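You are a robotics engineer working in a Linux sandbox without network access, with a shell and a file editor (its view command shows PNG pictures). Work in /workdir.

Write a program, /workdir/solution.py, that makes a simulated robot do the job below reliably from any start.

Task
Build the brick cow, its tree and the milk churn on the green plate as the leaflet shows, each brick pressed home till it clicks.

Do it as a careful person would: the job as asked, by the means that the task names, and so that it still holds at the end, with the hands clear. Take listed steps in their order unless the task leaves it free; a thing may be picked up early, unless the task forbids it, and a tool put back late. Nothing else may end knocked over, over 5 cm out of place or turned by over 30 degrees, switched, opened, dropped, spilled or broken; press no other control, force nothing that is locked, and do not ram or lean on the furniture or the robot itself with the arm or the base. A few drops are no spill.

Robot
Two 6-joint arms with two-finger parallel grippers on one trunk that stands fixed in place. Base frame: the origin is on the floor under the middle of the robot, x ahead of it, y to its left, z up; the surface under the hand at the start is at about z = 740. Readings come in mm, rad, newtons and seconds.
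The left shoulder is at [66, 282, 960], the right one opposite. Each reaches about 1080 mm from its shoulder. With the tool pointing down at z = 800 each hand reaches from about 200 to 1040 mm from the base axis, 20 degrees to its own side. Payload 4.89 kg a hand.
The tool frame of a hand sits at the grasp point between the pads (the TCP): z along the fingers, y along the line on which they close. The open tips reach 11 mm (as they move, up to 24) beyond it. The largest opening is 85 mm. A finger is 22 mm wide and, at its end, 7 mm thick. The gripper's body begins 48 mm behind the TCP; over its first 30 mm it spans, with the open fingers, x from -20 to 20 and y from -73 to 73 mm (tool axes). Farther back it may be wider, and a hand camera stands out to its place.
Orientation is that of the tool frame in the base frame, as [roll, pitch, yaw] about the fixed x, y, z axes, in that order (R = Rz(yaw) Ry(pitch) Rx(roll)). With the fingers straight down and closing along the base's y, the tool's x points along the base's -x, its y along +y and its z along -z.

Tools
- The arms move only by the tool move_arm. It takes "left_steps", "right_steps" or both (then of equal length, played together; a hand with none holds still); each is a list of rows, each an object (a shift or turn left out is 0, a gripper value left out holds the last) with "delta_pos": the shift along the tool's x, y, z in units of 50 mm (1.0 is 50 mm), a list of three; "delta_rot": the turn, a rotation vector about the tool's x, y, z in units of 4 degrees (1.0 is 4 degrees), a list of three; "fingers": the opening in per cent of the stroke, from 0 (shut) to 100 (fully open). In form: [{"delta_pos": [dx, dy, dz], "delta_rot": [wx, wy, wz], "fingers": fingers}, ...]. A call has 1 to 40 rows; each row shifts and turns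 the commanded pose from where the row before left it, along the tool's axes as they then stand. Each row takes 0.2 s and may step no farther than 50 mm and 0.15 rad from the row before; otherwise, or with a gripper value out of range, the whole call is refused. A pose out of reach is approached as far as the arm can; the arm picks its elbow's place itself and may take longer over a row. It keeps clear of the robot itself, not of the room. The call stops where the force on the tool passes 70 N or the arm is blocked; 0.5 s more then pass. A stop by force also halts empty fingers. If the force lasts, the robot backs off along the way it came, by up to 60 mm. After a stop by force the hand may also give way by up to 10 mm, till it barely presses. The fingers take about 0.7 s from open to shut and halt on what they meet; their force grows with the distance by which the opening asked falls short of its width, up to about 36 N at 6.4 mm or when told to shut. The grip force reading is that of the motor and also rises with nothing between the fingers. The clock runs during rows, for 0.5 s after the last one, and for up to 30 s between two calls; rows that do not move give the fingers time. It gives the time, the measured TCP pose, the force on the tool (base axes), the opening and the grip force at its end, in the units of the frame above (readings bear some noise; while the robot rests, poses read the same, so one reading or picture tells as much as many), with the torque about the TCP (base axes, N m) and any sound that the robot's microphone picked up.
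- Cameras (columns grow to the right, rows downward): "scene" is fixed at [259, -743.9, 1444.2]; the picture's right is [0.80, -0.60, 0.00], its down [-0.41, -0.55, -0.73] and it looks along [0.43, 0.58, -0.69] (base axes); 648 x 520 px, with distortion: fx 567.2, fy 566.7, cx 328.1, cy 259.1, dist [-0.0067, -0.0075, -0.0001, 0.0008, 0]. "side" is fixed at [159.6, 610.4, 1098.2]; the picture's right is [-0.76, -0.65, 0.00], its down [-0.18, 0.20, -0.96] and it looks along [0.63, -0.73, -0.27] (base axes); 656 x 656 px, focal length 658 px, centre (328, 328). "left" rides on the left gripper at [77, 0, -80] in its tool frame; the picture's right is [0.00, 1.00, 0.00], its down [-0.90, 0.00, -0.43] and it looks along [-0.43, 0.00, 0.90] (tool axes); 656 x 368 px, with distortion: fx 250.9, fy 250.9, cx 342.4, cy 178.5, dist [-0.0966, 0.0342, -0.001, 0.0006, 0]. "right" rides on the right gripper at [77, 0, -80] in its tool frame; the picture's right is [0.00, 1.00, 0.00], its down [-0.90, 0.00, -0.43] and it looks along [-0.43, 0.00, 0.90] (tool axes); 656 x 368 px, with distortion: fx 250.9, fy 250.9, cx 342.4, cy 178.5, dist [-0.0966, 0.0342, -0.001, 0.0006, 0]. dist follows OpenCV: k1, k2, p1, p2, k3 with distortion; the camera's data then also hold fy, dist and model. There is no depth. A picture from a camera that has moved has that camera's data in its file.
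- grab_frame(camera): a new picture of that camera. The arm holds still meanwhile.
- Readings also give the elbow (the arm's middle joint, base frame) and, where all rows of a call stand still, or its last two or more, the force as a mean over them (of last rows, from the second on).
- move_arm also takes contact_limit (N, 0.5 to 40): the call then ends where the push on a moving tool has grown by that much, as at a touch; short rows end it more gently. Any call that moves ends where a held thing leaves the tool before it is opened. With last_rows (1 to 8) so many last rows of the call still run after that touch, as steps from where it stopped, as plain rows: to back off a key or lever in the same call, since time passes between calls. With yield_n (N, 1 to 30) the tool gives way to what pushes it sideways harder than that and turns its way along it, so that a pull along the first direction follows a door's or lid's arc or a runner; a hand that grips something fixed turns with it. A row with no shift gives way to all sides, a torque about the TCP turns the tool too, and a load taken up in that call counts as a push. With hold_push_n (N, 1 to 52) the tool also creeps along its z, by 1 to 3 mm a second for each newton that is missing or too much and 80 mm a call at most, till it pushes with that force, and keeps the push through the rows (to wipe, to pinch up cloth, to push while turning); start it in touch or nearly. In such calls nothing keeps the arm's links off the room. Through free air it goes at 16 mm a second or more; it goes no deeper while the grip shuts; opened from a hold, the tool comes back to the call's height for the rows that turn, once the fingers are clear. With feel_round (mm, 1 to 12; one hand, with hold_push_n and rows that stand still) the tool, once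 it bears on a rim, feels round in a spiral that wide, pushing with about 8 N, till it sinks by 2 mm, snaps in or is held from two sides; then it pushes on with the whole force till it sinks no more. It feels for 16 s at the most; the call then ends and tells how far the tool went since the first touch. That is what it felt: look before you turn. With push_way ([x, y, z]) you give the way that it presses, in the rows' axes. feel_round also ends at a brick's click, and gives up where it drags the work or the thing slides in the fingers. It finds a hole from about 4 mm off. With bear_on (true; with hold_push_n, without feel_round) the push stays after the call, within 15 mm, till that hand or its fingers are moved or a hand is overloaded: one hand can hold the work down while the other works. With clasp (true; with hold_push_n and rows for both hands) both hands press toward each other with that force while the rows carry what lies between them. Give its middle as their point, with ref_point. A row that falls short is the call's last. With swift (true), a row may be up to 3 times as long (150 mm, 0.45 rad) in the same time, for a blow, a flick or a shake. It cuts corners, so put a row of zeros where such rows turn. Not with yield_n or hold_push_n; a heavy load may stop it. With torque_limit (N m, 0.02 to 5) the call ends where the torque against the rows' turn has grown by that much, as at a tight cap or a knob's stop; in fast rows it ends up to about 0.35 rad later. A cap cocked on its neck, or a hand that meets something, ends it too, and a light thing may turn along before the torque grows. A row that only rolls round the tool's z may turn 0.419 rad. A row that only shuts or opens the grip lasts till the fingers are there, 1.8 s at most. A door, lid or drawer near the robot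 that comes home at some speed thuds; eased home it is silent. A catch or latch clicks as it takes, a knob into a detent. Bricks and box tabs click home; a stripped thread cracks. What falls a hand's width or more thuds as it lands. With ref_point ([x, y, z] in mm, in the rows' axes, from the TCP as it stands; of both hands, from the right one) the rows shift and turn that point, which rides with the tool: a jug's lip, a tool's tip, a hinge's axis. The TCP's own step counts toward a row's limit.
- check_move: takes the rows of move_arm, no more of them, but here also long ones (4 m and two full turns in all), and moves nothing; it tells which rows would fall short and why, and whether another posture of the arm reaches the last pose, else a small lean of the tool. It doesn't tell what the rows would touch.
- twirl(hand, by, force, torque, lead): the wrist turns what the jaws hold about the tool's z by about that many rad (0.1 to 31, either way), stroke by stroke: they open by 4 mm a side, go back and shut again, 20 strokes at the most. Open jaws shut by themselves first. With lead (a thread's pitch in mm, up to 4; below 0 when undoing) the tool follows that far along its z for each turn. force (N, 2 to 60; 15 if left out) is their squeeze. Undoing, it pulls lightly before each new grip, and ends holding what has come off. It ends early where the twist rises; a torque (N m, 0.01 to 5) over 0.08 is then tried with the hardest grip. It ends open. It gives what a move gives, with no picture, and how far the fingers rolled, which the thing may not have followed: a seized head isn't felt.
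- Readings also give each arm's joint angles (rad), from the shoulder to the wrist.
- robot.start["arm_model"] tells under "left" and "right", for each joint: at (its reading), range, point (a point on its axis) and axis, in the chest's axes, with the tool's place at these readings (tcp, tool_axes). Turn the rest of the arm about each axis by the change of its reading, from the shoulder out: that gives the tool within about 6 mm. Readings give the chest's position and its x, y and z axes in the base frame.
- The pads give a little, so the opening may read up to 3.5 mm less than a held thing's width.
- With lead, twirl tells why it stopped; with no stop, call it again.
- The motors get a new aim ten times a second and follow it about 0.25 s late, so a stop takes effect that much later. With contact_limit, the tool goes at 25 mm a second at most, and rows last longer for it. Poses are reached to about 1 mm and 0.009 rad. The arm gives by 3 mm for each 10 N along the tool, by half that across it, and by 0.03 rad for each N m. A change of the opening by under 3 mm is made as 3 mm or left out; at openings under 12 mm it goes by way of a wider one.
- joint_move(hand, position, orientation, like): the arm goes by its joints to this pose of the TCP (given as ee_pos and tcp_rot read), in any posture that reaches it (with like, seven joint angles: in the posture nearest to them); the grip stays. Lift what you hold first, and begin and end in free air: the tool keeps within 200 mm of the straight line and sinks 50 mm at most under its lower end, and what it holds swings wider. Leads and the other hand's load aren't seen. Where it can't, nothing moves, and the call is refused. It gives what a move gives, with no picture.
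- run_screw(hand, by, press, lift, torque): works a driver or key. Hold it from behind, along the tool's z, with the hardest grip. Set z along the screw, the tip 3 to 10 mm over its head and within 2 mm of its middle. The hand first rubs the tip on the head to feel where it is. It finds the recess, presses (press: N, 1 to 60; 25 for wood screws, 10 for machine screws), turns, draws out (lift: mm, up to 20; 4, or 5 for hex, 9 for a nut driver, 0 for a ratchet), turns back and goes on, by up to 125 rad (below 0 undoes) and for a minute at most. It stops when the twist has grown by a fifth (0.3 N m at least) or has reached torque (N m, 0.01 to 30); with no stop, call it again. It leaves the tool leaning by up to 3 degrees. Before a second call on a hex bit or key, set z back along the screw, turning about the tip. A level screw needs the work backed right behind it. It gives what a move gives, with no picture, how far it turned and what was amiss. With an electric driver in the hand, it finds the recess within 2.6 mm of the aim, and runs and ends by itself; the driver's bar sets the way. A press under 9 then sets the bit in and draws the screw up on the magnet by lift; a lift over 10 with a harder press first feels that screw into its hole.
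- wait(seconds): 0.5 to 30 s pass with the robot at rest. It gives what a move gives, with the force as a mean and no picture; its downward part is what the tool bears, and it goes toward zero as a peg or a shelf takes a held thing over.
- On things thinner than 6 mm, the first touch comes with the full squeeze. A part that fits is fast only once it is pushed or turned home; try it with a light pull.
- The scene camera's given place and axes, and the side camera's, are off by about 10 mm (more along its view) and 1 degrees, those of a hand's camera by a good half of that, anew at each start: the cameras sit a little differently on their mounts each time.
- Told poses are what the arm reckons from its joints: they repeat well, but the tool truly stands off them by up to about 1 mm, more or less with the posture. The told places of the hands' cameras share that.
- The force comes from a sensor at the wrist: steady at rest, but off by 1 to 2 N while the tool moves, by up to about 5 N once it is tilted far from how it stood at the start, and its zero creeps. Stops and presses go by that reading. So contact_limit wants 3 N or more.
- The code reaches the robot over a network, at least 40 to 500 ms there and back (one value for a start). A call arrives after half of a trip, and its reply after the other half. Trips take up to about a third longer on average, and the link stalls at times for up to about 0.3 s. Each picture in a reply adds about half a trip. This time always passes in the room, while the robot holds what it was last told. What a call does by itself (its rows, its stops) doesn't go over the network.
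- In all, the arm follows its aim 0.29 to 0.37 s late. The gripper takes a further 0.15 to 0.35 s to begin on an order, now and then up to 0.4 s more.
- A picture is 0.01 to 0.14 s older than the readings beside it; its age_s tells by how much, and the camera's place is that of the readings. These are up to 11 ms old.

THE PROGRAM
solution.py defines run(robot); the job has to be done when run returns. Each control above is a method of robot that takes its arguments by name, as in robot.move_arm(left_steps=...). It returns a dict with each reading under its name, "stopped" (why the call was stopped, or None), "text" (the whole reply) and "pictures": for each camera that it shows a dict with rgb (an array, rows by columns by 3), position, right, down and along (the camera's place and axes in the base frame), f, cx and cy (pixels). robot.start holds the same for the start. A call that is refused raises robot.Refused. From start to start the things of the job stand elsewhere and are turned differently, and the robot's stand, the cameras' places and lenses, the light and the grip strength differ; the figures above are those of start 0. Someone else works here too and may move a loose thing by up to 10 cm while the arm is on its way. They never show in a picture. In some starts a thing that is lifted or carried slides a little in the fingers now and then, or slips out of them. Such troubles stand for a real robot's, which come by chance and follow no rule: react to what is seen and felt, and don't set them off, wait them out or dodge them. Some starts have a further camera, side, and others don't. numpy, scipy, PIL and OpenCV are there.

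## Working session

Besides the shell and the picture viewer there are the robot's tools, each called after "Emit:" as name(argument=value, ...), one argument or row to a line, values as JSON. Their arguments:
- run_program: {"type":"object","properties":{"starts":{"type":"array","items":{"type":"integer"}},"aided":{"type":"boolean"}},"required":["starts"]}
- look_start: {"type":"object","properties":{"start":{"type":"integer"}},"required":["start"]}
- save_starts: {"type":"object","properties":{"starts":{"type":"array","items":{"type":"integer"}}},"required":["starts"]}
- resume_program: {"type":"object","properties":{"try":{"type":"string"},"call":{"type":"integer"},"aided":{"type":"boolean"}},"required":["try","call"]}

Start 0 reads:
clock: 0.0
left_ee_pos: [601.5, 310.9, 984.5]
left_tcp_rot: [3.142, -0.002, -3.142]
left_wrist_force: [0.0, 0.0, 0.0]
left_torque: [0.0, 0.0, 0.0]
left_gripper_width: 85.1
left_gripper_force: 0.1
left_joint angles: [-0.047, 0.176, 0.0, 1.792, 1.967, 1.571, -0.045]
left_elbow: [135.0, 415.9, 1378.4]
right_ee_pos: [613.9, -237.2, 1083.2]
right_tcp_rot: [3.142, 0.0, 3.141]
right_wrist_force: [0.0, 0.0, 0.0]
right_torque: [0.0, 0.0, 0.0]
right_gripper_width: 85.1
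right_gripper_force: 0.0
right_joint angles: [0.087, 0.188, 0.0, 1.517, 1.703, 1.571, 0.087]
right_elbow: [138.2, -405.8, 1378.0]
chest position: [-0.0, -0.0, 960.1]
chest axes: [[1.0, -0.0004, 0.0], [0.0004, 1.0, 0.0], [0.0, 0.0, 1.0]]
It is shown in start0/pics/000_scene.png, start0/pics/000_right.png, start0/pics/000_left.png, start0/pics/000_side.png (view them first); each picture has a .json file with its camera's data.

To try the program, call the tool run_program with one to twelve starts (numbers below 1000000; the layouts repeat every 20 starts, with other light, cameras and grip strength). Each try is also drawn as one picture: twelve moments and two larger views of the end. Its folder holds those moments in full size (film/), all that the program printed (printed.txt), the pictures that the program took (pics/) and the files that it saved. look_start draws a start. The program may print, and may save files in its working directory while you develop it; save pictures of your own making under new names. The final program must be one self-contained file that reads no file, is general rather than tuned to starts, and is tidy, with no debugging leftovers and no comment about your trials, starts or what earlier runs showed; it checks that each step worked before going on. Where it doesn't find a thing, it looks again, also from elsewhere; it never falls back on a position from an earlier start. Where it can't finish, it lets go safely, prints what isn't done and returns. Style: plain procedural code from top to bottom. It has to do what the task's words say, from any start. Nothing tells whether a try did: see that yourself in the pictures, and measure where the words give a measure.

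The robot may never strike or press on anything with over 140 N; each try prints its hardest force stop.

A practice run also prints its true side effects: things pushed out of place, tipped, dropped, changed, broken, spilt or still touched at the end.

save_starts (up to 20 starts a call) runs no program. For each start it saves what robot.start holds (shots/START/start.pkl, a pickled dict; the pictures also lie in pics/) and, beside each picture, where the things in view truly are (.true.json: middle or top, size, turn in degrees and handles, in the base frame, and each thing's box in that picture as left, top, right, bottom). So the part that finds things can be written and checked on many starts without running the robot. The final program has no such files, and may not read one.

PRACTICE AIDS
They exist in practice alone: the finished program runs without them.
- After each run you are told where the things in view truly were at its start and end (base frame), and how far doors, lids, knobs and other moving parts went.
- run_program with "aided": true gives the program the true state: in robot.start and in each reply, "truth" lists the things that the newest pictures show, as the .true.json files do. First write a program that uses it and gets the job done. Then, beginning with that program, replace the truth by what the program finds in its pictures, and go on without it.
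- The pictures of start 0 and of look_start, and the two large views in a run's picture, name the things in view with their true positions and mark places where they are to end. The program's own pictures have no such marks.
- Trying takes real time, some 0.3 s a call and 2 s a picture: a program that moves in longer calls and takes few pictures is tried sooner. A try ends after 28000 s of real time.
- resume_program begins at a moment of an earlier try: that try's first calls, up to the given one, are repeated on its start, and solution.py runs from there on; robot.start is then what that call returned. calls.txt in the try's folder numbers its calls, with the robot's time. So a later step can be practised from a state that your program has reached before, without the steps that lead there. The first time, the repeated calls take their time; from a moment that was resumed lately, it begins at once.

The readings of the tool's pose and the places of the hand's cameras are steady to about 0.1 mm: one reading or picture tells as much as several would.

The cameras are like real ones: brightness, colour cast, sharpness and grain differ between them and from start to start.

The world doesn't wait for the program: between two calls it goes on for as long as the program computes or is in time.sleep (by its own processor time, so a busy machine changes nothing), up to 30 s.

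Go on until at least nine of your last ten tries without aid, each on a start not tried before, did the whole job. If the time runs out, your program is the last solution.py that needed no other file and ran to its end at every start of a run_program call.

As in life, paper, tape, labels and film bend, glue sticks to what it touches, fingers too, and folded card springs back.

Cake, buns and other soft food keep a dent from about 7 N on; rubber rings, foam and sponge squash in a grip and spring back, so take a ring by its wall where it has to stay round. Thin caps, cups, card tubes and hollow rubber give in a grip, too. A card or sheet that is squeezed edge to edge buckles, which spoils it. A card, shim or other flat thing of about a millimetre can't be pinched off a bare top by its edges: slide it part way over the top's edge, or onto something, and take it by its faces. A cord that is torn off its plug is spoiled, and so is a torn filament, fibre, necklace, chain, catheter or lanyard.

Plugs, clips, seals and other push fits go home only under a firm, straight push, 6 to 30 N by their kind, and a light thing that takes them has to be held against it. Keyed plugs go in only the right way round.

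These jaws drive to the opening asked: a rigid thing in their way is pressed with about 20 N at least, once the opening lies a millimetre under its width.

```bash
cd /workdir; ls -laR . | head -50; cat start0/pics/*.json; nproc; free -g; python3 -c "import cv2, scipy, numpy; print(cv2.__version__, scipy.__version__, numpy.__version__)"; python3 --version
```

```text
.:
total 16
drwxr-xr-x  4 agent agent 4096 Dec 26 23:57 .
drwxr-xr-x 22 root  root  4096 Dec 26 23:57 ..
drwxr-xr-x  2 agent agent 4096 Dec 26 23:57 pics
drwxr-xr-x  3 agent agent 4096 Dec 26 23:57 start0

./pics:
total 8
drwxr-xr-x 2 agent agent 4096 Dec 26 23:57 .
drwxr-xr-x 4 agent agent 4096 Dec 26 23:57 ..

./start0:
total 12
drwxr-xr-x 3 agent agent 4096 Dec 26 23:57 .
drwxr-xr-x 4 agent agent 4096 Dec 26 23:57 ..
drwxr-xr-x 2 agent agent 4096 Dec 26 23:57 pics

./start0/pics:
total 1808
drwxr-xr-x 2 agent agent   4096 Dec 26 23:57 .
drwxr-xr-x 3 agent agent   4096 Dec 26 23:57 ..
-rw-r--r-- 1 agent agent    269 Jan  1  1970 000_left.json
-rw-r--r-- 1 agent agent 335250 Jan  1  1970 000_left.png
-rw-r--r-- 1 agent agent    272 Jan  1  1970 000_right.json
-rw-r--r-- 1 agent agent 350550 Jan  1  1970 000_right.png
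-rw-r--r-- 1 agent agent    275 Jan  1  1970 000_scene.json
-rw-r--r-- 1 agent agent 543970 Jan  1  1970 000_scene.png
-rw-r--r-- 1 agent agent    197 Jan  1  1970 000_side.json
-rw-r--r-- 1 agent agent 593847 Jan  1  1970 000_side.png
{"position": [524.3, 311.4, 1063.9], "right": [-0.0004, 1.0, -0.0026], "down": [0.9028, 0.0015, 0.43], "along": [0.43, -0.0021, -0.9028], "f": 250.9, "cx": 342.4, "cy": 178.5, "fy": 250.9, "dist": [-0.0966, 0.0342, -0.001, 0.0006, 0], "model": "radial", "age_s": 0.043}{"position": [536.1, -237.2, 1163.7], "right": [0.0001, 1.0, -0.0024], "down": [0.9023, 0.001, 0.4311], "along": [0.4311, -0.0022, -0.9023], "f": 250.9, "cx": 342.4, "cy": 178.5, "fy": 250.9, "dist": [-0.0966, 0.0342, -0.001, 0.0006, 0], "model": "radial", "age_s": 0.021}{"position": [259.0, -743.9, 1444.2], "right": [0.8014, -0.5981, 0.0], "down": [-0.4116, -0.5515, -0.7255], "along": [0.434, 0.5814, -0.6882], "f": 567.2, "cx": 328.1, "cy": 259.1, "fy": 566.7, "dist": [-0.0067, -0.0075, -0.0001, 0.0008, 0], "model": "radial", "age_s": 0.03}{"position": [159.6, 610.4, 1098.2], "right": [-0.7568, -0.6537, 0.0], "down": [-0.1767, 0.2045, -0.9628], "along": [0.6294, -0.7286, -0.2703], "f": 657.5, "cx": 328.0, "cy": 328.0, "age_s": 0.044}2
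               total        used        free      shared  buff/cache   available
Mem:               3           0           3           0           0           3
Swap:              0           0           0
4.12.0 1.16.1 2.3.5
Python 3.13.15
```

View /workdir/start0/pics/000_scene.png

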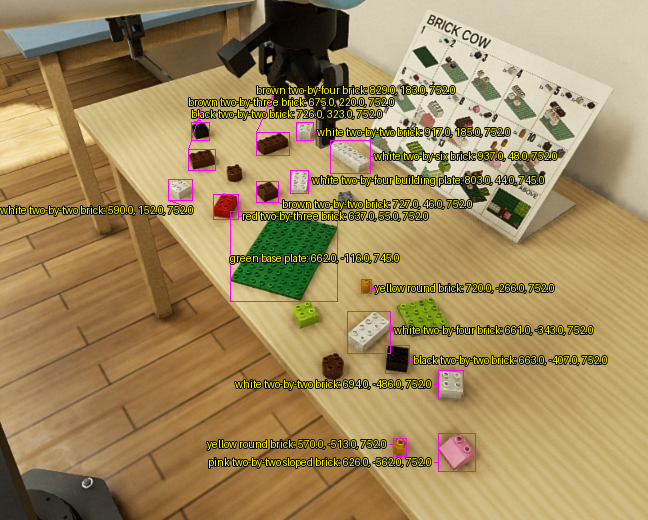

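View /workdir/start0/pics/000_right.png

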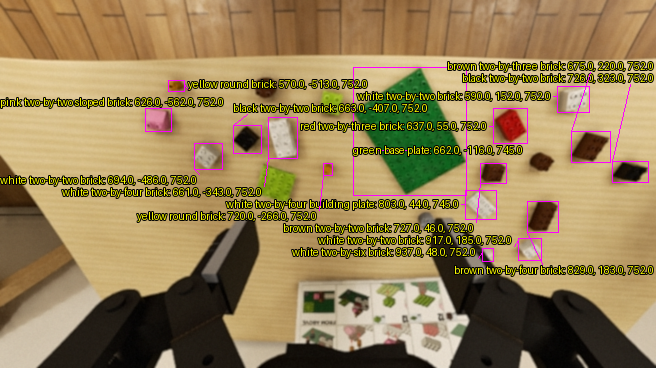

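View /workdir/start0/pics/000_left.png

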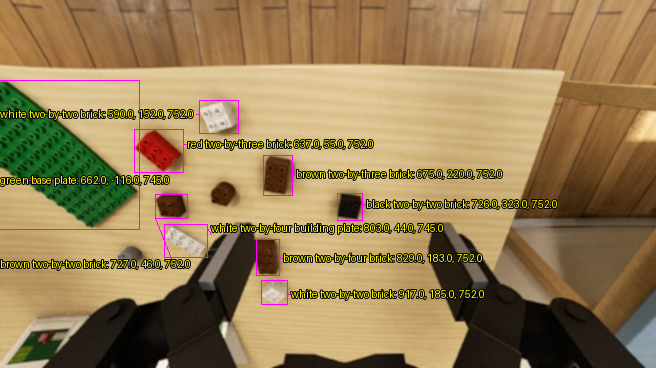

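View /workdir/start0/pics/000_side.png

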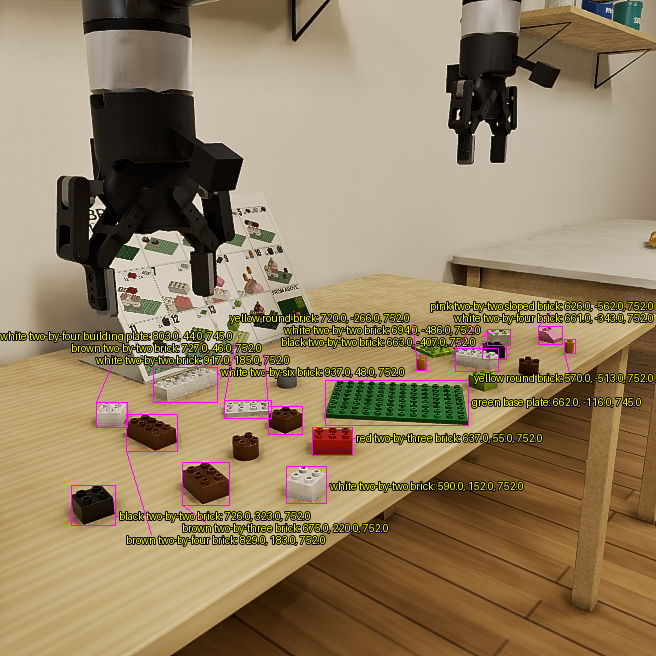

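Emit:
save_starts(
  starts=[0,1,2,3,4,5,6,7,8,9,10,11,12,13,14,15,16,17,18,19],
)

```text
shots/0: start.pkl, pics/000_scene.true.json, pics/000_right.true.json, pics/000_left.true.json, pics/000_side.true.json
shots/1: start.pkl, pics/000_scene.true.json, pics/000_right.true.json, pics/000_left.true.json, pics/000_side.true.json
shots/2: start.pkl, pics/000_scene.true.json, pics/000_right.true.json, pics/000_left.true.json, pics/000_side.true.json
shots/3: start.pkl, pics/000_scene.true.json, pics/000_right.true.json, pics/000_left.true.json, pics/000_side.true.json
shots/4: start.pkl, pics/000_scene.true.json, pics/000_right.true.json, pics/000_left.true.json, pics/000_side.true.json
shots/5: start.pkl, pics/000_scene.true.json, pics/000_right.true.json, pics/000_left.true.json, pics/000_side.true.json
shots/6: start.pkl, pics/000_scene.true.json, pics/000_right.true.json, pics/000_left.true.json, pics/000_side.true.json
shots/7: start.pkl, pics/000_scene.true.json, pics/000_right.true.json, pics/000_left.true.json, pics/000_side.true.json
shots/8: start.pkl, pics/000_scene.true.json, pics/000_right.true.json, pics/000_left.true.json, pics/000_side.true.json
shots/9: start.pkl, pics/000_scene.true.json, pics/000_right.true.json, pics/000_left.true.json, pics/000_side.true.json
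shots/10: start.pkl, pics/000_scene.true.json, pics/000_right.true.json, pics/000_left.true.json, pics/000_side.true.json
shots/11: start.pkl, pics/000_scene.true.json, pics/000_right.true.json, pics/000_left.true.json, pics/000_side.true.json
shots/12: start.pkl, pics/000_scene.true.json, pics/000_right.true.json, pics/000_left.true.json, pics/000_side.true.json
shots/13: start.pkl, pics/000_scene.true.json, pics/000_right.true.json, pics/000_left.true.json, pics/000_side.true.json
shots/14: start.pkl, pics/000_scene.true.json, pics/000_right.true.json, pics/000_left.true.json, pics/000_side.true.json
shots/15: start.pkl, pics/000_scene.true.json, pics/000_right.true.json, pics/000_left.true.json, pics/000_side.true.json
shots/16: start.pkl, pics/000_scene.true.json, pics/000_right.true.json, pics/000_left.true.json, pics/000_side.true.json
shots/17: start.pkl, pics/000_scene.true.json, pics/000_right.true.json, pics/000_left.true.json, pics/000_side.true.json
shots/18: start.pkl, pics/000_scene.true.json, pics/000_right.true.json, pics/000_left.true.json, pics/000_side.true.json
shots/19: start.pkl, pics/000_scene.true.json, pics/000_right.true.json, pics/000_left.true.json, pics/000_side.true.json
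```

```bash
cd /workdir; ls shots/0 shots/0/pics shots/1/pics; python3 -c "
import pickle,json
s=pickle.load(open('shots/0/start.pkl','rb'))
for k,v in s.items():
    if k=='pictures':
        for c,p in v.items(): print(c,{a:(b if a!='rgb' else b.shape) for a,b in p.items()})
    else: print(k,repr(v))
"; cat shots/0/pics/000_scene.true.json
```

```text
shots/0:
pics
start.pkl

shots/0/pics:
000_left.json
000_left.png
000_left.true.json
000_right.json
000_right.png
000_right.true.json
000_scene.json
000_scene.png
000_scene.true.json
000_side.json
000_side.png
000_side.true.json

shots/1/pics:
000_left.json
000_left.png
000_left.true.json
000_right.json
000_right.png
000_right.true.json
000_scene.json
000_scene.png
000_scene.true.json
000_side.json
000_side.png
000_side.true.json
stopped None
text 'clock: 0.0\nleft_ee_pos: [601.5, 310.9, 984.5]\nleft_tcp_rot: [3.142, -0.002, -3.142]\nleft_wrist_force: [0.0, 0.0, 0.0]\nleft_torque: [0.0, 0.0, 0.0]\nleft_gripper_width: 85.1\nleft_gripper_force: 0.1\nleft_joint angles: [-0.047, 0.176, 0.0, 1.792, 1.967, 1.571, -0.045]\nleft_elbow: [135.0, 415.9, 1378.4]\nright_ee_pos: [613.9, -237.2, 1083.2]\nright_tcp_rot: [3.142, 0.0, 3.141]\nright_wrist_force: [0.0, 0.0, 0.0]\nright_torque: [0.0, 0.0, 0.0]\nright_gripper_width: 85.1\nright_gripper_force: 0.0\nright_joint angles: [0.087, 0.188, 0.0, 1.517, 1.703, 1.571, 0.087]\nright_elbow: [138.2, -405.8, 1378.0]\nchest position: [-0.0, -0.0, 960.1]\nchest axes: [[1.0, -0.0004, 0.0], [0.0004, 1.0, 0.0], [0.0, 0.0, 1.0]]'
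clock 0.0
left_ee_pos [601.5, 310.9, 984.5]
left_tcp_rot [3.142, -0.002, -3.142]
left_wrist_force [0.0, 0.0, 0.0]
left_torque [0.0, 0.0, 0.0]
left_gripper_width 85.1
left_gripper_force 0.1
left_joint angles [-0.047, 0.176, 0.0, 1.792, 1.967, 1.571, -0.045]
left_elbow [135.0, 415.9, 1378.4]
right_ee_pos [613.9, -237.2, 1083.2]
right_tcp_rot [3.142, 0.0, 3.141]
right_wrist_force [0.0, 0.0, 0.0]
right_torque [0.0, 0.0, 0.0]
right_gripper_width 85.1
right_gripper_force 0.0
right_joint angles [0.087, 0.188, 0.0, 1.517, 1.703, 1.571, 0.087]
right_elbow [138.2, -405.8, 1378.0]
chest position [-0.0, -0.0, 960.1]
chest axes [[1.0, -0.0004, 0.0], [0.0004, 1.0, 0.0], [0.0, 0.0, 1.0]]
scene {'position': array([ 259. , -743.9, 1444.2]), 'right': array([ 0.8014, -0.5981,  0.    ]), 'down': array([-0.4116, -0.5515, -0.7255]), 'along': array([ 0.434 ,  0.5814, -0.6882]), 'f': 567.2, 'cx': 328.1, 'cy': 259.1, 'fy': 566.7, 'dist': array([-0.0067, -0.0075, -0.0001,  0.0008,  0.    ]), 'model': 'radial', 'age_s': 0.03, 'rgb': (520, 648, 3)}
right {'position': array([ 536.1, -237.2, 1163.7]), 'right': array([ 1.0e-04,  1.0e+00, -2.4e-03]), 'down': array([0.9023, 0.001 , 0.4311]), 'along': array([ 0.4311, -0.0022, -0.9023]), 'f': 250.9, 'cx': 342.4, 'cy': 178.5, 'fy': 250.9, 'dist': array([-0.0966,  0.0342, -0.001 ,  0.0006,  0.    ]), 'model': 'radial', 'age_s': 0.021, 'rgb': (368, 656, 3)}
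left {'position': array([ 524.3,  311.4, 1063.9]), 'right': array([-4.0e-04,  1.0e+00, -2.6e-03]), 'down': array([0.9028, 0.0015, 0.43  ]), 'along': array([ 0.43  , -0.0021, -0.9028]), 'f': 250.9, 'cx': 342.4, 'cy': 178.5, 'fy': 250.9, 'dist': array([-0.0966,  0.0342, -0.001 ,  0.0006,  0.    ]), 'model': 'radial', 'age_s': 0.043, 'rgb': (368, 656, 3)}
side {'position': array([ 159.6,  610.4, 1098.2]), 'right': array([-0.7568, -0.6537,  0.    ]), 'down': array([-0.1767,  0.2045, -0.9628]), 'along': array([ 0.6294, -0.7286, -0.2703]), 'f': 657.5, 'cx': 328.0, 'cy': 328.0, 'age_s': 0.044, 'rgb': (656, 656, 3)}
arm_model {'left': {'at': [-0.04677, 0.1761, 0.0, 1.79228, 1.96716, 1.5701, -0.04608], 'range': [[-2.96706, 2.96706], [-1.65806, 1.95477], [0.0, 0.0], [0.03491, 2.86234], [-1.15192, 4.76475], [-2.96706, 2.96706], [-3.05433, 3.05433]], 'point': [[60.0, 420.0, 0.0], [66.5, 282.1, 0.0], [66.5, 282.1, 0.0], [134.7, 416.5, 418.4], [495.7, 433.4, 266.7], [501.7, 306.5, 266.7], [601.4, 311.1, 166.6]], 'axis': [[0.0, 0.0, -1.0], [-0.0467, 0.9989, 0.0], [0.0, 0.0, 0.0], [-0.0467, 0.9989, 0.0], [0.0467, -0.9989, 0.0], [0.9989, 0.0467, -0.0012], [0.0012, 0.0007, 1.0]], 'slides': [False, False, False, False, False, False, False], 'tcp': [601.3, 311.0, 24.5], 'tool_axes': [[-1.0, -0.0008, 0.0012], [-0.0008, 1.0, -0.0007], [-0.0012, -0.0007, -1.0]]}, 'right': {'at': [0.08779, 0.18815, 0.0, 1.51617, 1.70362, 1.57132, 0.08779], 'range': [[-2.96706, 2.96706], [-1.65806, 1.95477], [0.0, 0.0], [0.03491, 2.86234], [-1.15192, 4.76475], [-2.96706, 2.96706], [-3.05433, 3.05433]], 'point': [[60.0, -420.0, 0.0], [47.9, -282.5, 0.0], [47.9, -282.5, 0.0], [138.5, -406.1, 417.5], [525.6, -372.0, 365.4], [514.4, -245.5, 365.4], [614.0, -236.8, 265.3]], 'axis': [[0.0, 0.0, 1.0], [-0.0876, 0.9962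, 0.0], [0.0, 0.0, 0.0], [-0.0876, 0.9962, 0.0], [0.0876, -0.9962, 0.0], [-0.9962, -0.0876, 0.0005], [-0.0005, -0.0006, -1.0]], 'slides': [False, False, False, False, False, False, False], 'tcp': [613.9, -236.9, 123.3], 'tool_axes': [[-1.0, 0.0, 0.0005], [0.0, 1.0, -0.0006], [-0.0005, -0.0006, -1.0]]}}
{"time_s": 0.0, "things": [{"name": "green base plate", "centre": [662.0, -116.0, 745.0], "size": [192.0, 128.0, 11.0], "yaw": 34.0, "tilt": 0, "foot_top_z": [740.0, 751.0], "box": [230, 211, 337, 301]}, {"name": "black two-by-two brick", "centre": [726.0, 323.0, 752.0], "size": [32.0, 32.0, 23.0], "yaw": -10.0, "tilt": 0, "foot_top_z": [740.0, 763.0], "box": [191, 122, 209, 140]}, {"name": "black two-by-two brick", "centre": [663.0, -407.0, 752.0], "size": [32.0, 32.0, 23.0], "yaw": -46.0, "tilt": 0, "foot_top_z": [740.0, 763.0], "box": [385, 345, 409, 373]}, {"name": "white two-by-two brick", "centre": [694.0, -486.0, 752.0], "size": [32.0, 32.0, 23.0], "yaw": 137.0, "tilt": 0, "foot_top_z": [740.0, 763.0], "box": [438, 370, 463, 399]}, {"name": "white two-by-two brick", "centre": [917.0, 185.0, 752.0], "size": [32.0, 32.0, 23.0], "yaw": 135.0, "tilt": 0, "foot_top_z": [740.0, 763.0], "box": [296, 122, 313, 140]}, {"name": "white two-by-six brick", "centre": [937.0, 48.0, 752.0], "size": [96.0, 32.0, 23.0], "yaw": 92.0, "tilt": 0, "foot_top_z": [740.0, 763.0], "box": [330, 140, 370, 173]}, {"name": "brown two-by-two brick", "centre": [727.0, 46.0, 752.0], "size": [32.0, 32.0, 23.0], "yaw": 88.0, "tilt": 0, "foot_top_z": [740.0, 763.0], "box": [256, 181, 278, 202]}, {"name": "white two-by-two brick", "centre": [590.0, 152.0, 752.0], "size": [32.0, 32.0, 23.0], "yaw": -167.0, "tilt": 0, "foot_top_z": [740.0, 763.0], "box": [168, 179, 192, 200]}, {"name": "brown two-by-three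 brick", "centre": [675.0, 220.0, 752.0], "size": [48.0, 32.0, 23.0], "yaw": 168.0, "tilt": 0, "foot_top_z": [740.0, 763.0], "box": [188, 149, 215, 170]}, {"name": "white two-by-four building plate", "centre": [803.0, 44.0, 745.0], "size": [64.0, 32.0, 11.0], "yaw": -130.0, "tilt": 0, "foot_top_z": [740.0, 751.0], "box": [290, 170, 308, 193]}, {"name": "red two-by-three brick", "centre": [637.0, 55.0, 752.0], "size": [48.0, 32.0, 23.0], "yaw": 40.0, "tilt": 0, "foot_top_z": [740.0, 763.0], "box": [213, 194, 238, 219]}, {"name": "white two-by-four brick", "centre": [661.0, -343.0, 752.0], "size": [64.0, 32.0, 23.0], "yaw": -171.0, "tilt": 0, "foot_top_z": [740.0, 763.0], "box": [347, 311, 390, 353]}, {"name": "brown two-by-four brick", "centre": [829.0, 183.0, 752.0], "size": [64.0, 32.0, 23.0], "yaw": 179.0, "tilt": 0, "foot_top_z": [740.0, 763.0], "box": [256, 132, 289, 155]}, {"name": "pink two-by-two sloped brick", "centre": [626.0, -562.0, 752.0], "size": [32.0, 32.0, 23.0], "yaw": 172.0, "tilt": 0, "foot_top_z": [740.0, 763.0], "box": [438, 433, 475, 471]}, {"name": "yellow round brick", "centre": [570.0, -513.0, 752.0], "size": [16.0, 16.0, 23.0], "yaw": 98.0, "tilt": 0, "foot_top_z": [740.0, 763.0], "box": [393, 438, 406, 456]}, {"name": "yellow round brick", "centre": [720.0, -266.0, 752.0], "size": [16.0, 16.0, 23.0], "yaw": 82.0, "tilt": 0, "foot_top_z": [740.0, 763.0], "box": [361, 279, 371, 293]}]}
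```

```bash
cd /workdir; python3 -c "
import pickle,json,glob
for i in range(20):
    d={}
    for f in glob.glob(f'shots/{i}/pics/*.true.json'):
        for t in json.load(open(f))['things']:
            d[(t['name'],tuple(t['centre']))]=t
    s=pickle.load(open(f'shots/{i}/start.pkl','rb'))
    print(i,len(d),[k for k in s if k in('scene','side','left','right')],s['left_ee_pos'],s['right_ee_pos'],s['chest position'], s['left']['f'],s['right']['f'],s['left']['rgb'].shape)
    if i<4:
        for k in sorted(d): print('   ',k,d[k]['size'],d[k]['yaw'],d[k]['tilt'], [x for x in d[k] if x not in ('name','centre','size','yaw','tilt','foot_top_z','box')])
    else:
        for k in sorted(d):
            if 'base' in k[0]: print('   ',k,d[k]['size'],d[k]['yaw'],d[k]['tilt'])
"
python3 -c "
import cv2,numpy as np
ims=[cv2.imread(f'/workdir/shots/{i}/pics/000_scene.png') for i in range(20)]
print([i.shape for i in ims])
for k in range(0,20,6):
    sel=[cv2.resize(x,(648,520)) for x in ims[k:k+6]]
    while len(sel)<6: sel.append(np.zeros_like(sel[0]))
    cv2.imwrite(f'/workdir/pics/m{k}.png',np.vstack([np.hstack(sel[:3]),np.hstack(sel[3:])]))
"
```

```text
[(520, 648, 3), (520, 648, 3), (520, 648, 3), (520, 648, 3), (520, 648, 3), (520, 648, 3), (520, 648, 3), (520, 648, 3), (520, 648, 3), (520, 648, 3), (520, 648, 3), (520, 648, 3), (520, 648, 3), (520, 648, 3), (520, 648, 3), (520, 648, 3), (520, 648, 3), (520, 648, 3), (520, 648, 3), (520, 648, 3)]Traceback (most recent call last):
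  File "<string>", line 9, in <module>
    print(i,len(d),[k for k in s if k in('scene','side','left','right')],s['left_ee_pos'],s['right_ee_pos'],s['chest position'], s['left']['f'],s['right']['f'],s['left']['rgb'].shape)
                                                                                                                                 ~^^^^^^^^
KeyError: 'left'
```

View /workdir/pics/m0.png

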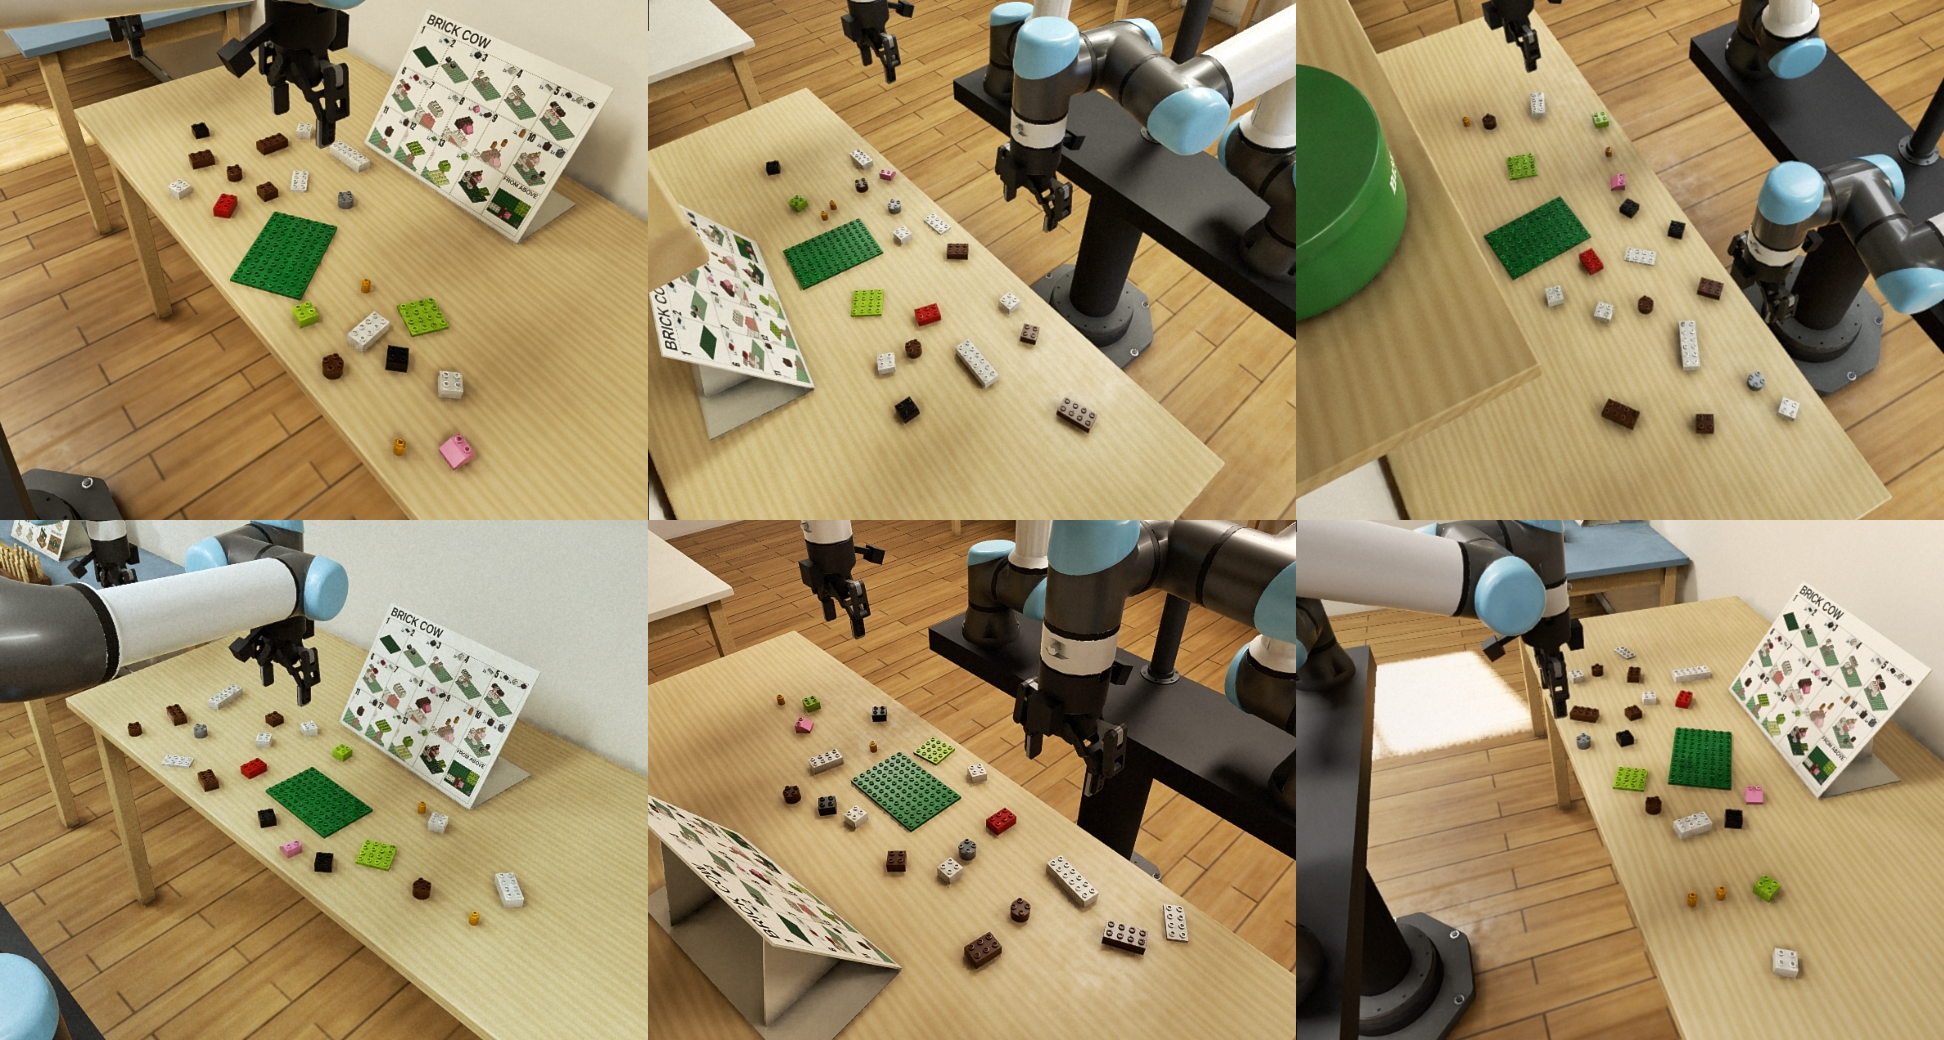

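```bash
cd /workdir; python3 -c "
import pickle,json,glob
for i in range(20):
    d={}
    for f in glob.glob(f'shots/{i}/pics/*.true.json'):
        for t in json.load(open(f))['things']:
            d[(t['name'],tuple(t['centre']))]=t
    s=pickle.load(open(f'shots/{i}/start.pkl','rb'))
    P=s['pictures']
    print(i,len(d),list(P),s['left_ee_pos'],s['right_ee_pos'],s['chest position'], P['left']['f'],P['right']['f'],P['left']['rgb'].shape)
    if i<3:
        for k in sorted(d): print('   ',k,d[k]['size'],d[k]['yaw'],d[k]['tilt'], [x for x in d[k] if x not in ('name','centre','size','yaw','tilt','foot_top_z','box')])
    else:
        for k in sorted(d):
            if 'base' in k[0]: print('   ',k,d[k]['size'],d[k]['yaw'],d[k]['tilt'])
"
```

```text
0 16 ['scene', 'right', 'left', 'side'] [601.5, 310.9, 984.5] [613.9, -237.2, 1083.2] [-0.0, -0.0, 960.1] 250.9 250.9 (368, 656, 3)
    ('black two-by-two brick', (663.0, -407.0, 752.0)) [32.0, 32.0, 23.0] -46.0 0 []
    ('black two-by-two brick', (726.0, 323.0, 752.0)) [32.0, 32.0, 23.0] -10.0 0 []
    ('brown two-by-four brick', (829.0, 183.0, 752.0)) [64.0, 32.0, 23.0] 179.0 0 []
    ('brown two-by-three brick', (675.0, 220.0, 752.0)) [48.0, 32.0, 23.0] 168.0 0 []
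    ('brown two-by-two brick', (727.0, 46.0, 752.0)) [32.0, 32.0, 23.0] 88.0 0 []
    ('green base plate', (662.0, -116.0, 745.0)) [192.0, 128.0, 11.0] 34.0 0 []
    ('pink two-by-two sloped brick', (626.0, -562.0, 752.0)) [32.0, 32.0, 23.0] 172.0 0 []
    ('red two-by-three brick', (637.0, 55.0, 752.0)) [48.0, 32.0, 23.0] 40.0 0 []
    ('white two-by-four brick', (661.0, -343.0, 752.0)) [64.0, 32.0, 23.0] -171.0 0 []
    ('white two-by-four building plate', (803.0, 44.0, 745.0)) [64.0, 32.0, 11.0] -130.0 0 []
    ('white two-by-six brick', (937.0, 48.0, 752.0)) [96.0, 32.0, 23.0] 92.0 0 []
    ('white two-by-two brick', (590.0, 152.0, 752.0)) [32.0, 32.0, 23.0] -167.0 0 []
    ('white two-by-two brick', (694.0, -486.0, 752.0)) [32.0, 32.0, 23.0] 137.0 0 []
    ('white two-by-two brick', (917.0, 185.0, 752.0)) [32.0, 32.0, 23.0] 135.0 0 []
    ('yellow round brick', (570.0, -513.0, 752.0)) [16.0, 16.0, 23.0] 98.0 0 []
    ('yellow round brick', (720.0, -266.0, 752.0)) [16.0, 16.0, 23.0] 82.0 0 []
1 16 ['scene', 'right', 'left', 'side'] [539.9, 150.7, 1036.4] [512.9, -339.4, 1059.7] [-0.2, 0.2, 960.0] 250.9 250.9 (368, 656, 3)
    ('black two-by-two brick', (734.0, -591.0, 752.0)) [32.0, 32.0, 23.0] -116.0 0 []
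    ('black two-by-two brick', (842.0, 183.0, 752.0)) [32.0, 32.0, 23.0] 177.0 0 []
    ('brown two-by-four brick', (615.0, 382.0, 752.0)) [64.0, 32.0, 23.0] -73.0 0 []
    ('brown two-by-three brick', (541.0, -53.0, 752.0)) [48.0, 32.0, 23.0] -41.0 0 []
    ('brown two-by-two brick', (566.0, 208.0, 752.0)) [32.0, 32.0, 23.0] 122.0 0 []
    ('green base plate', (757.0, -238.0, 745.0)) [192.0, 128.0, 11.0] -7.0 0 []
    ('pink two-by-two sloped brick', (516.0, -378.0, 752.0)) [32.0, 32.0, 23.0] -147.0 0 []
    ('red two-by-three brick', (694.0, 42.0, 752.0)) [48.0, 32.0, 23.0] -20.0 0 []
    ('white two-by-four brick', (538.0, -470.0, 752.0)) [64.0, 32.0, 23.0] -89.0 0 []
    ('white two-by-four building plate', (523.0, -156.0, 745.0)) [64.0, 32.0, 11.0] -87.0 0 []
    ('white two-by-six brick', (687.0, 190.0, 752.0)) [96.0, 32.0, 23.0] -93.0 0 []
    ('white two-by-two brick', (547.0, 126.0, 752.0)) [32.0, 32.0, 23.0] -177.0 0 []
    ('white two-by-two brick', (608.0, -173.0, 752.0)) [32.0, 32.0, 23.0] 91.0 0 []
    ('white two-by-two brick', (819.0, 81.0, 752.0)) [32.0, 32.0, 23.0] -118.0 0 []
    ('yellow round brick', (683.0, -365.0, 752.0)) [16.0, 16.0, 23.0] 88.0 0 []
    ('yellow round brick', (717.0, -347.0, 752.0)) [16.0, 16.0, 23.0] 152.0 0 []
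2 16 ['scene', 'right', 'left', 'side'] [525.7, 193.7, 995.2] [644.5, -436.7, 1058.7] [0.0, 0.0, 959.9] 250.9 250.9 (368, 656, 3)
    ('black two-by-two brick', (473.0, -107.0, 752.0)) [32.0, 32.0, 23.0] 135.0 0 []
    ('black two-by-two brick', (533.0, -205.0, 752.0)) [32.0, 32.0, 23.0] 116.0 0 []
    ('brown two-by-four brick', (775.0, 191.0, 752.0)) [64.0, 32.0, 23.0] 127.0 0 []
    ('brown two-by-three brick', (488.0, 50.0, 752.0)) [48.0, 32.0, 23.0] 133.0 0 []
    ('brown two-by-two brick', (650.0, 281.0, 752.0)) [32.0, 32.0, 23.0] -30.0 0 []
    ('green base plate', (739.0, -240.0, 745.0)) [192.0, 128.0, 11.0] 5.0 0 []
    ('pink two-by-two sloped brick', (521.0, -280.0, 752.0)) [32.0, 32.0, 23.0] -26.0 0 []
    ('red two-by-three brick', (670.0, -125.0, 752.0)) [48.0, 32.0, 23.0] 93.0 0 []
    ('white two-by-four brick', (577.0, -576.0, 752.0)) [64.0, 32.0, 23.0] 67.0 0 []
    ('white two-by-four building plate', (572.0, -90.0, 745.0)) [64.0, 32.0, 11.0] 139.0 0 []
    ('white two-by-six brick', (592.0, 134.0, 752.0)) [96.0, 32.0, 23.0] 64.0 0 []
    ('white two-by-two brick', (501.0, 333.0, 752.0)) [32.0, 32.0, 23.0] -142.0 0 []
    ('white two-by-two brick', (703.0, -8.0, 752.0)) [32.0, 32.0, 23.0] 46.0 0 []
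    ('white two-by-two brick', (772.0, -89.0, 752.0)) [32.0, 32.0, 23.0] 75.0 0 []
    ('yellow round brick', (497.0, -366.0, 752.0)) [16.0, 16.0, 23.0] 156.0 0 []
    ('yellow round brick', (748.0, -612.0, 752.0)) [16.0, 16.0, 23.0] -85.0 0 []
3 16 ['scene', 'right', 'left', 'side'] [677.3, 379.2, 1029.7] [658.6, -197.1, 1061.7] [-0.1, 0.0, 960.0] 250.9 250.9 (368, 656, 3)
    ('green base plate', (762.0, -158.0, 745.0)) [192.0, 128.0, 11.0] -93.0 0
4 16 ['scene', 'right', 'left', 'side'] [580.8, 237.2, 1066.0] [548.5, -294.9, 1045.1] [0.2, 0.0, 960.0] 250.9 250.9 (368, 656, 3)
    ('green base plate', (558.0, -150.0, 745.0)) [192.0, 128.0, 11.0] -89.0 0
5 16 ['scene', 'right', 'left', 'side'] [515.5, 220.0, 1048.8] [532.3, -175.5, 996.1] [-0.2, -0.0, 960.1] 250.9 250.9 (368, 656, 3)
    ('green base plate', (845.0, -119.0, 745.0)) [192.0, 128.0, 11.0] -117.0 0
6 16 ['scene', 'right', 'left', 'side'] [649.4, 190.5, 982.8] [577.9, -331.1, 984.3] [0.0, -0.1, 960.3] 250.9 250.9 (368, 656, 3)
    ('green base plate', (580.0, -152.0, 745.0)) [192.0, 128.0, 11.0] -89.0 0
7 16 ['scene', 'right', 'left', 'side'] [532.9, 174.3, 979.6] [688.8, -230.6, 1001.8] [0.1, 0.1, 960.2] 250.9 250.9 (368, 656, 3)
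    ('green base plate', (665.0, -219.0, 745.0)) [192.0, 128.0, 11.0] -3.0 0
8 16 ['scene', 'right', 'left', 'side'] [543.0, 304.6, 991.1] [593.6, -229.6, 1012.2] [0.1, -0.1, 960.1] 250.9 250.9 (368, 656, 3)
    ('green base plate', (708.0, -101.0, 745.0)) [192.0, 128.0, 11.0] -89.0 0
9 16 ['scene', 'right', 'left', 'side'] [552.1, 451.3, 982.0] [607.4, -112.6, 1080.0] [-0.0, -0.1, 960.1] 250.9 250.9 (368, 656, 3)
    ('green base plate', (600.0, -33.0, 745.0)) [192.0, 128.0, 11.0] -165.0 0
10 16 ['scene', 'right', 'left', 'side'] [511.0, 230.7, 1043.8] [658.1, -338.2, 991.5] [0.1, -0.0, 960.1] 250.9 250.9 (368, 656, 3)
    ('green base plate', (663.0, -253.0, 745.0)) [192.0, 128.0, 11.0] 97.0 0
11 16 ['scene', 'right', 'left', 'side'] [629.1, 321.0, 1066.0] [539.8, -150.8, 1047.2] [-0.1, 0.0, 960.0] 250.9 250.9 (368, 656, 3)
    ('green base plate', (586.0, -73.0, 745.0)) [192.0, 128.0, 11.0] -87.0 0
12 16 ['scene', 'right', 'left', 'side'] [676.1, 369.1, 1036.2] [578.6, -156.4, 1061.6] [-0.0, -0.1, 960.1] 250.9 250.9 (368, 656, 3)
    ('green base plate', (688.0, -80.0, 745.0)) [192.0, 128.0, 11.0] -89.0 0
13 16 ['scene', 'right', 'left', 'side'] [642.4, 75.5, 1011.0] [498.9, -393.6, 1035.1] [-0.1, -0.3, 960.0] 250.9 250.9 (368, 656, 3)
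    ('green base plate', (724.0, -218.0, 745.0)) [192.0, 128.0, 11.0] -7.0 0
14 16 ['scene', 'right', 'left', 'side'] [491.2, 347.0, 1038.9] [666.4, -167.0, 976.1] [0.0, 0.2, 960.1] 250.9 250.9 (368, 656, 3)
    ('green base plate', (545.0, -100.0, 745.0)) [192.0, 128.0, 11.0] -174.0 0
15 16 ['scene', 'right', 'left', 'side'] [625.1, 207.5, 981.9] [619.3, -319.4, 987.3] [-0.1, 0.1, 960.0] 250.9 250.9 (368, 656, 3)
    ('green base plate', (690.0, -174.0, 745.0)) [192.0, 128.0, 11.0] -84.0 0
16 16 ['scene', 'right', 'left', 'side'] [510.2, 231.3, 1055.3] [614.2, -174.9, 1041.0] [-0.1, 0.1, 960.0] 250.9 250.9 (368, 656, 3)
    ('green base plate', (644.0, -161.0, 745.0)) [192.0, 128.0, 11.0] -89.0 0
17 16 ['scene', 'right', 'left', 'side'] [534.6, 169.1, 1019.2] [613.3, -405.1, 1040.2] [-0.0, -0.1, 960.1] 250.9 250.9 (368, 656, 3)
    ('green base plate', (553.0, -174.0, 745.0)) [192.0, 128.0, 11.0] -4.0 0
18 16 ['scene', 'right', 'left', 'side'] [611.5, 135.4, 1045.7] [660.6, -397.3, 1021.7] [0.2, 0.1, 959.8] 250.9 250.9 (368, 656, 3)
    ('green base plate', (709.0, -160.0, 745.0)) [192.0, 128.0, 11.0] -87.0 0
19 16 ['scene', 'right', 'left', 'side'] [558.9, 414.6, 999.2] [543.5, -137.4, 1021.8] [0.2, -0.1, 960.0] 250.9 250.9 (368, 656, 3)
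    ('green base plate', (504.0, 26.0, 745.0)) [192.0, 128.0, 11.0] -1.0 0
```

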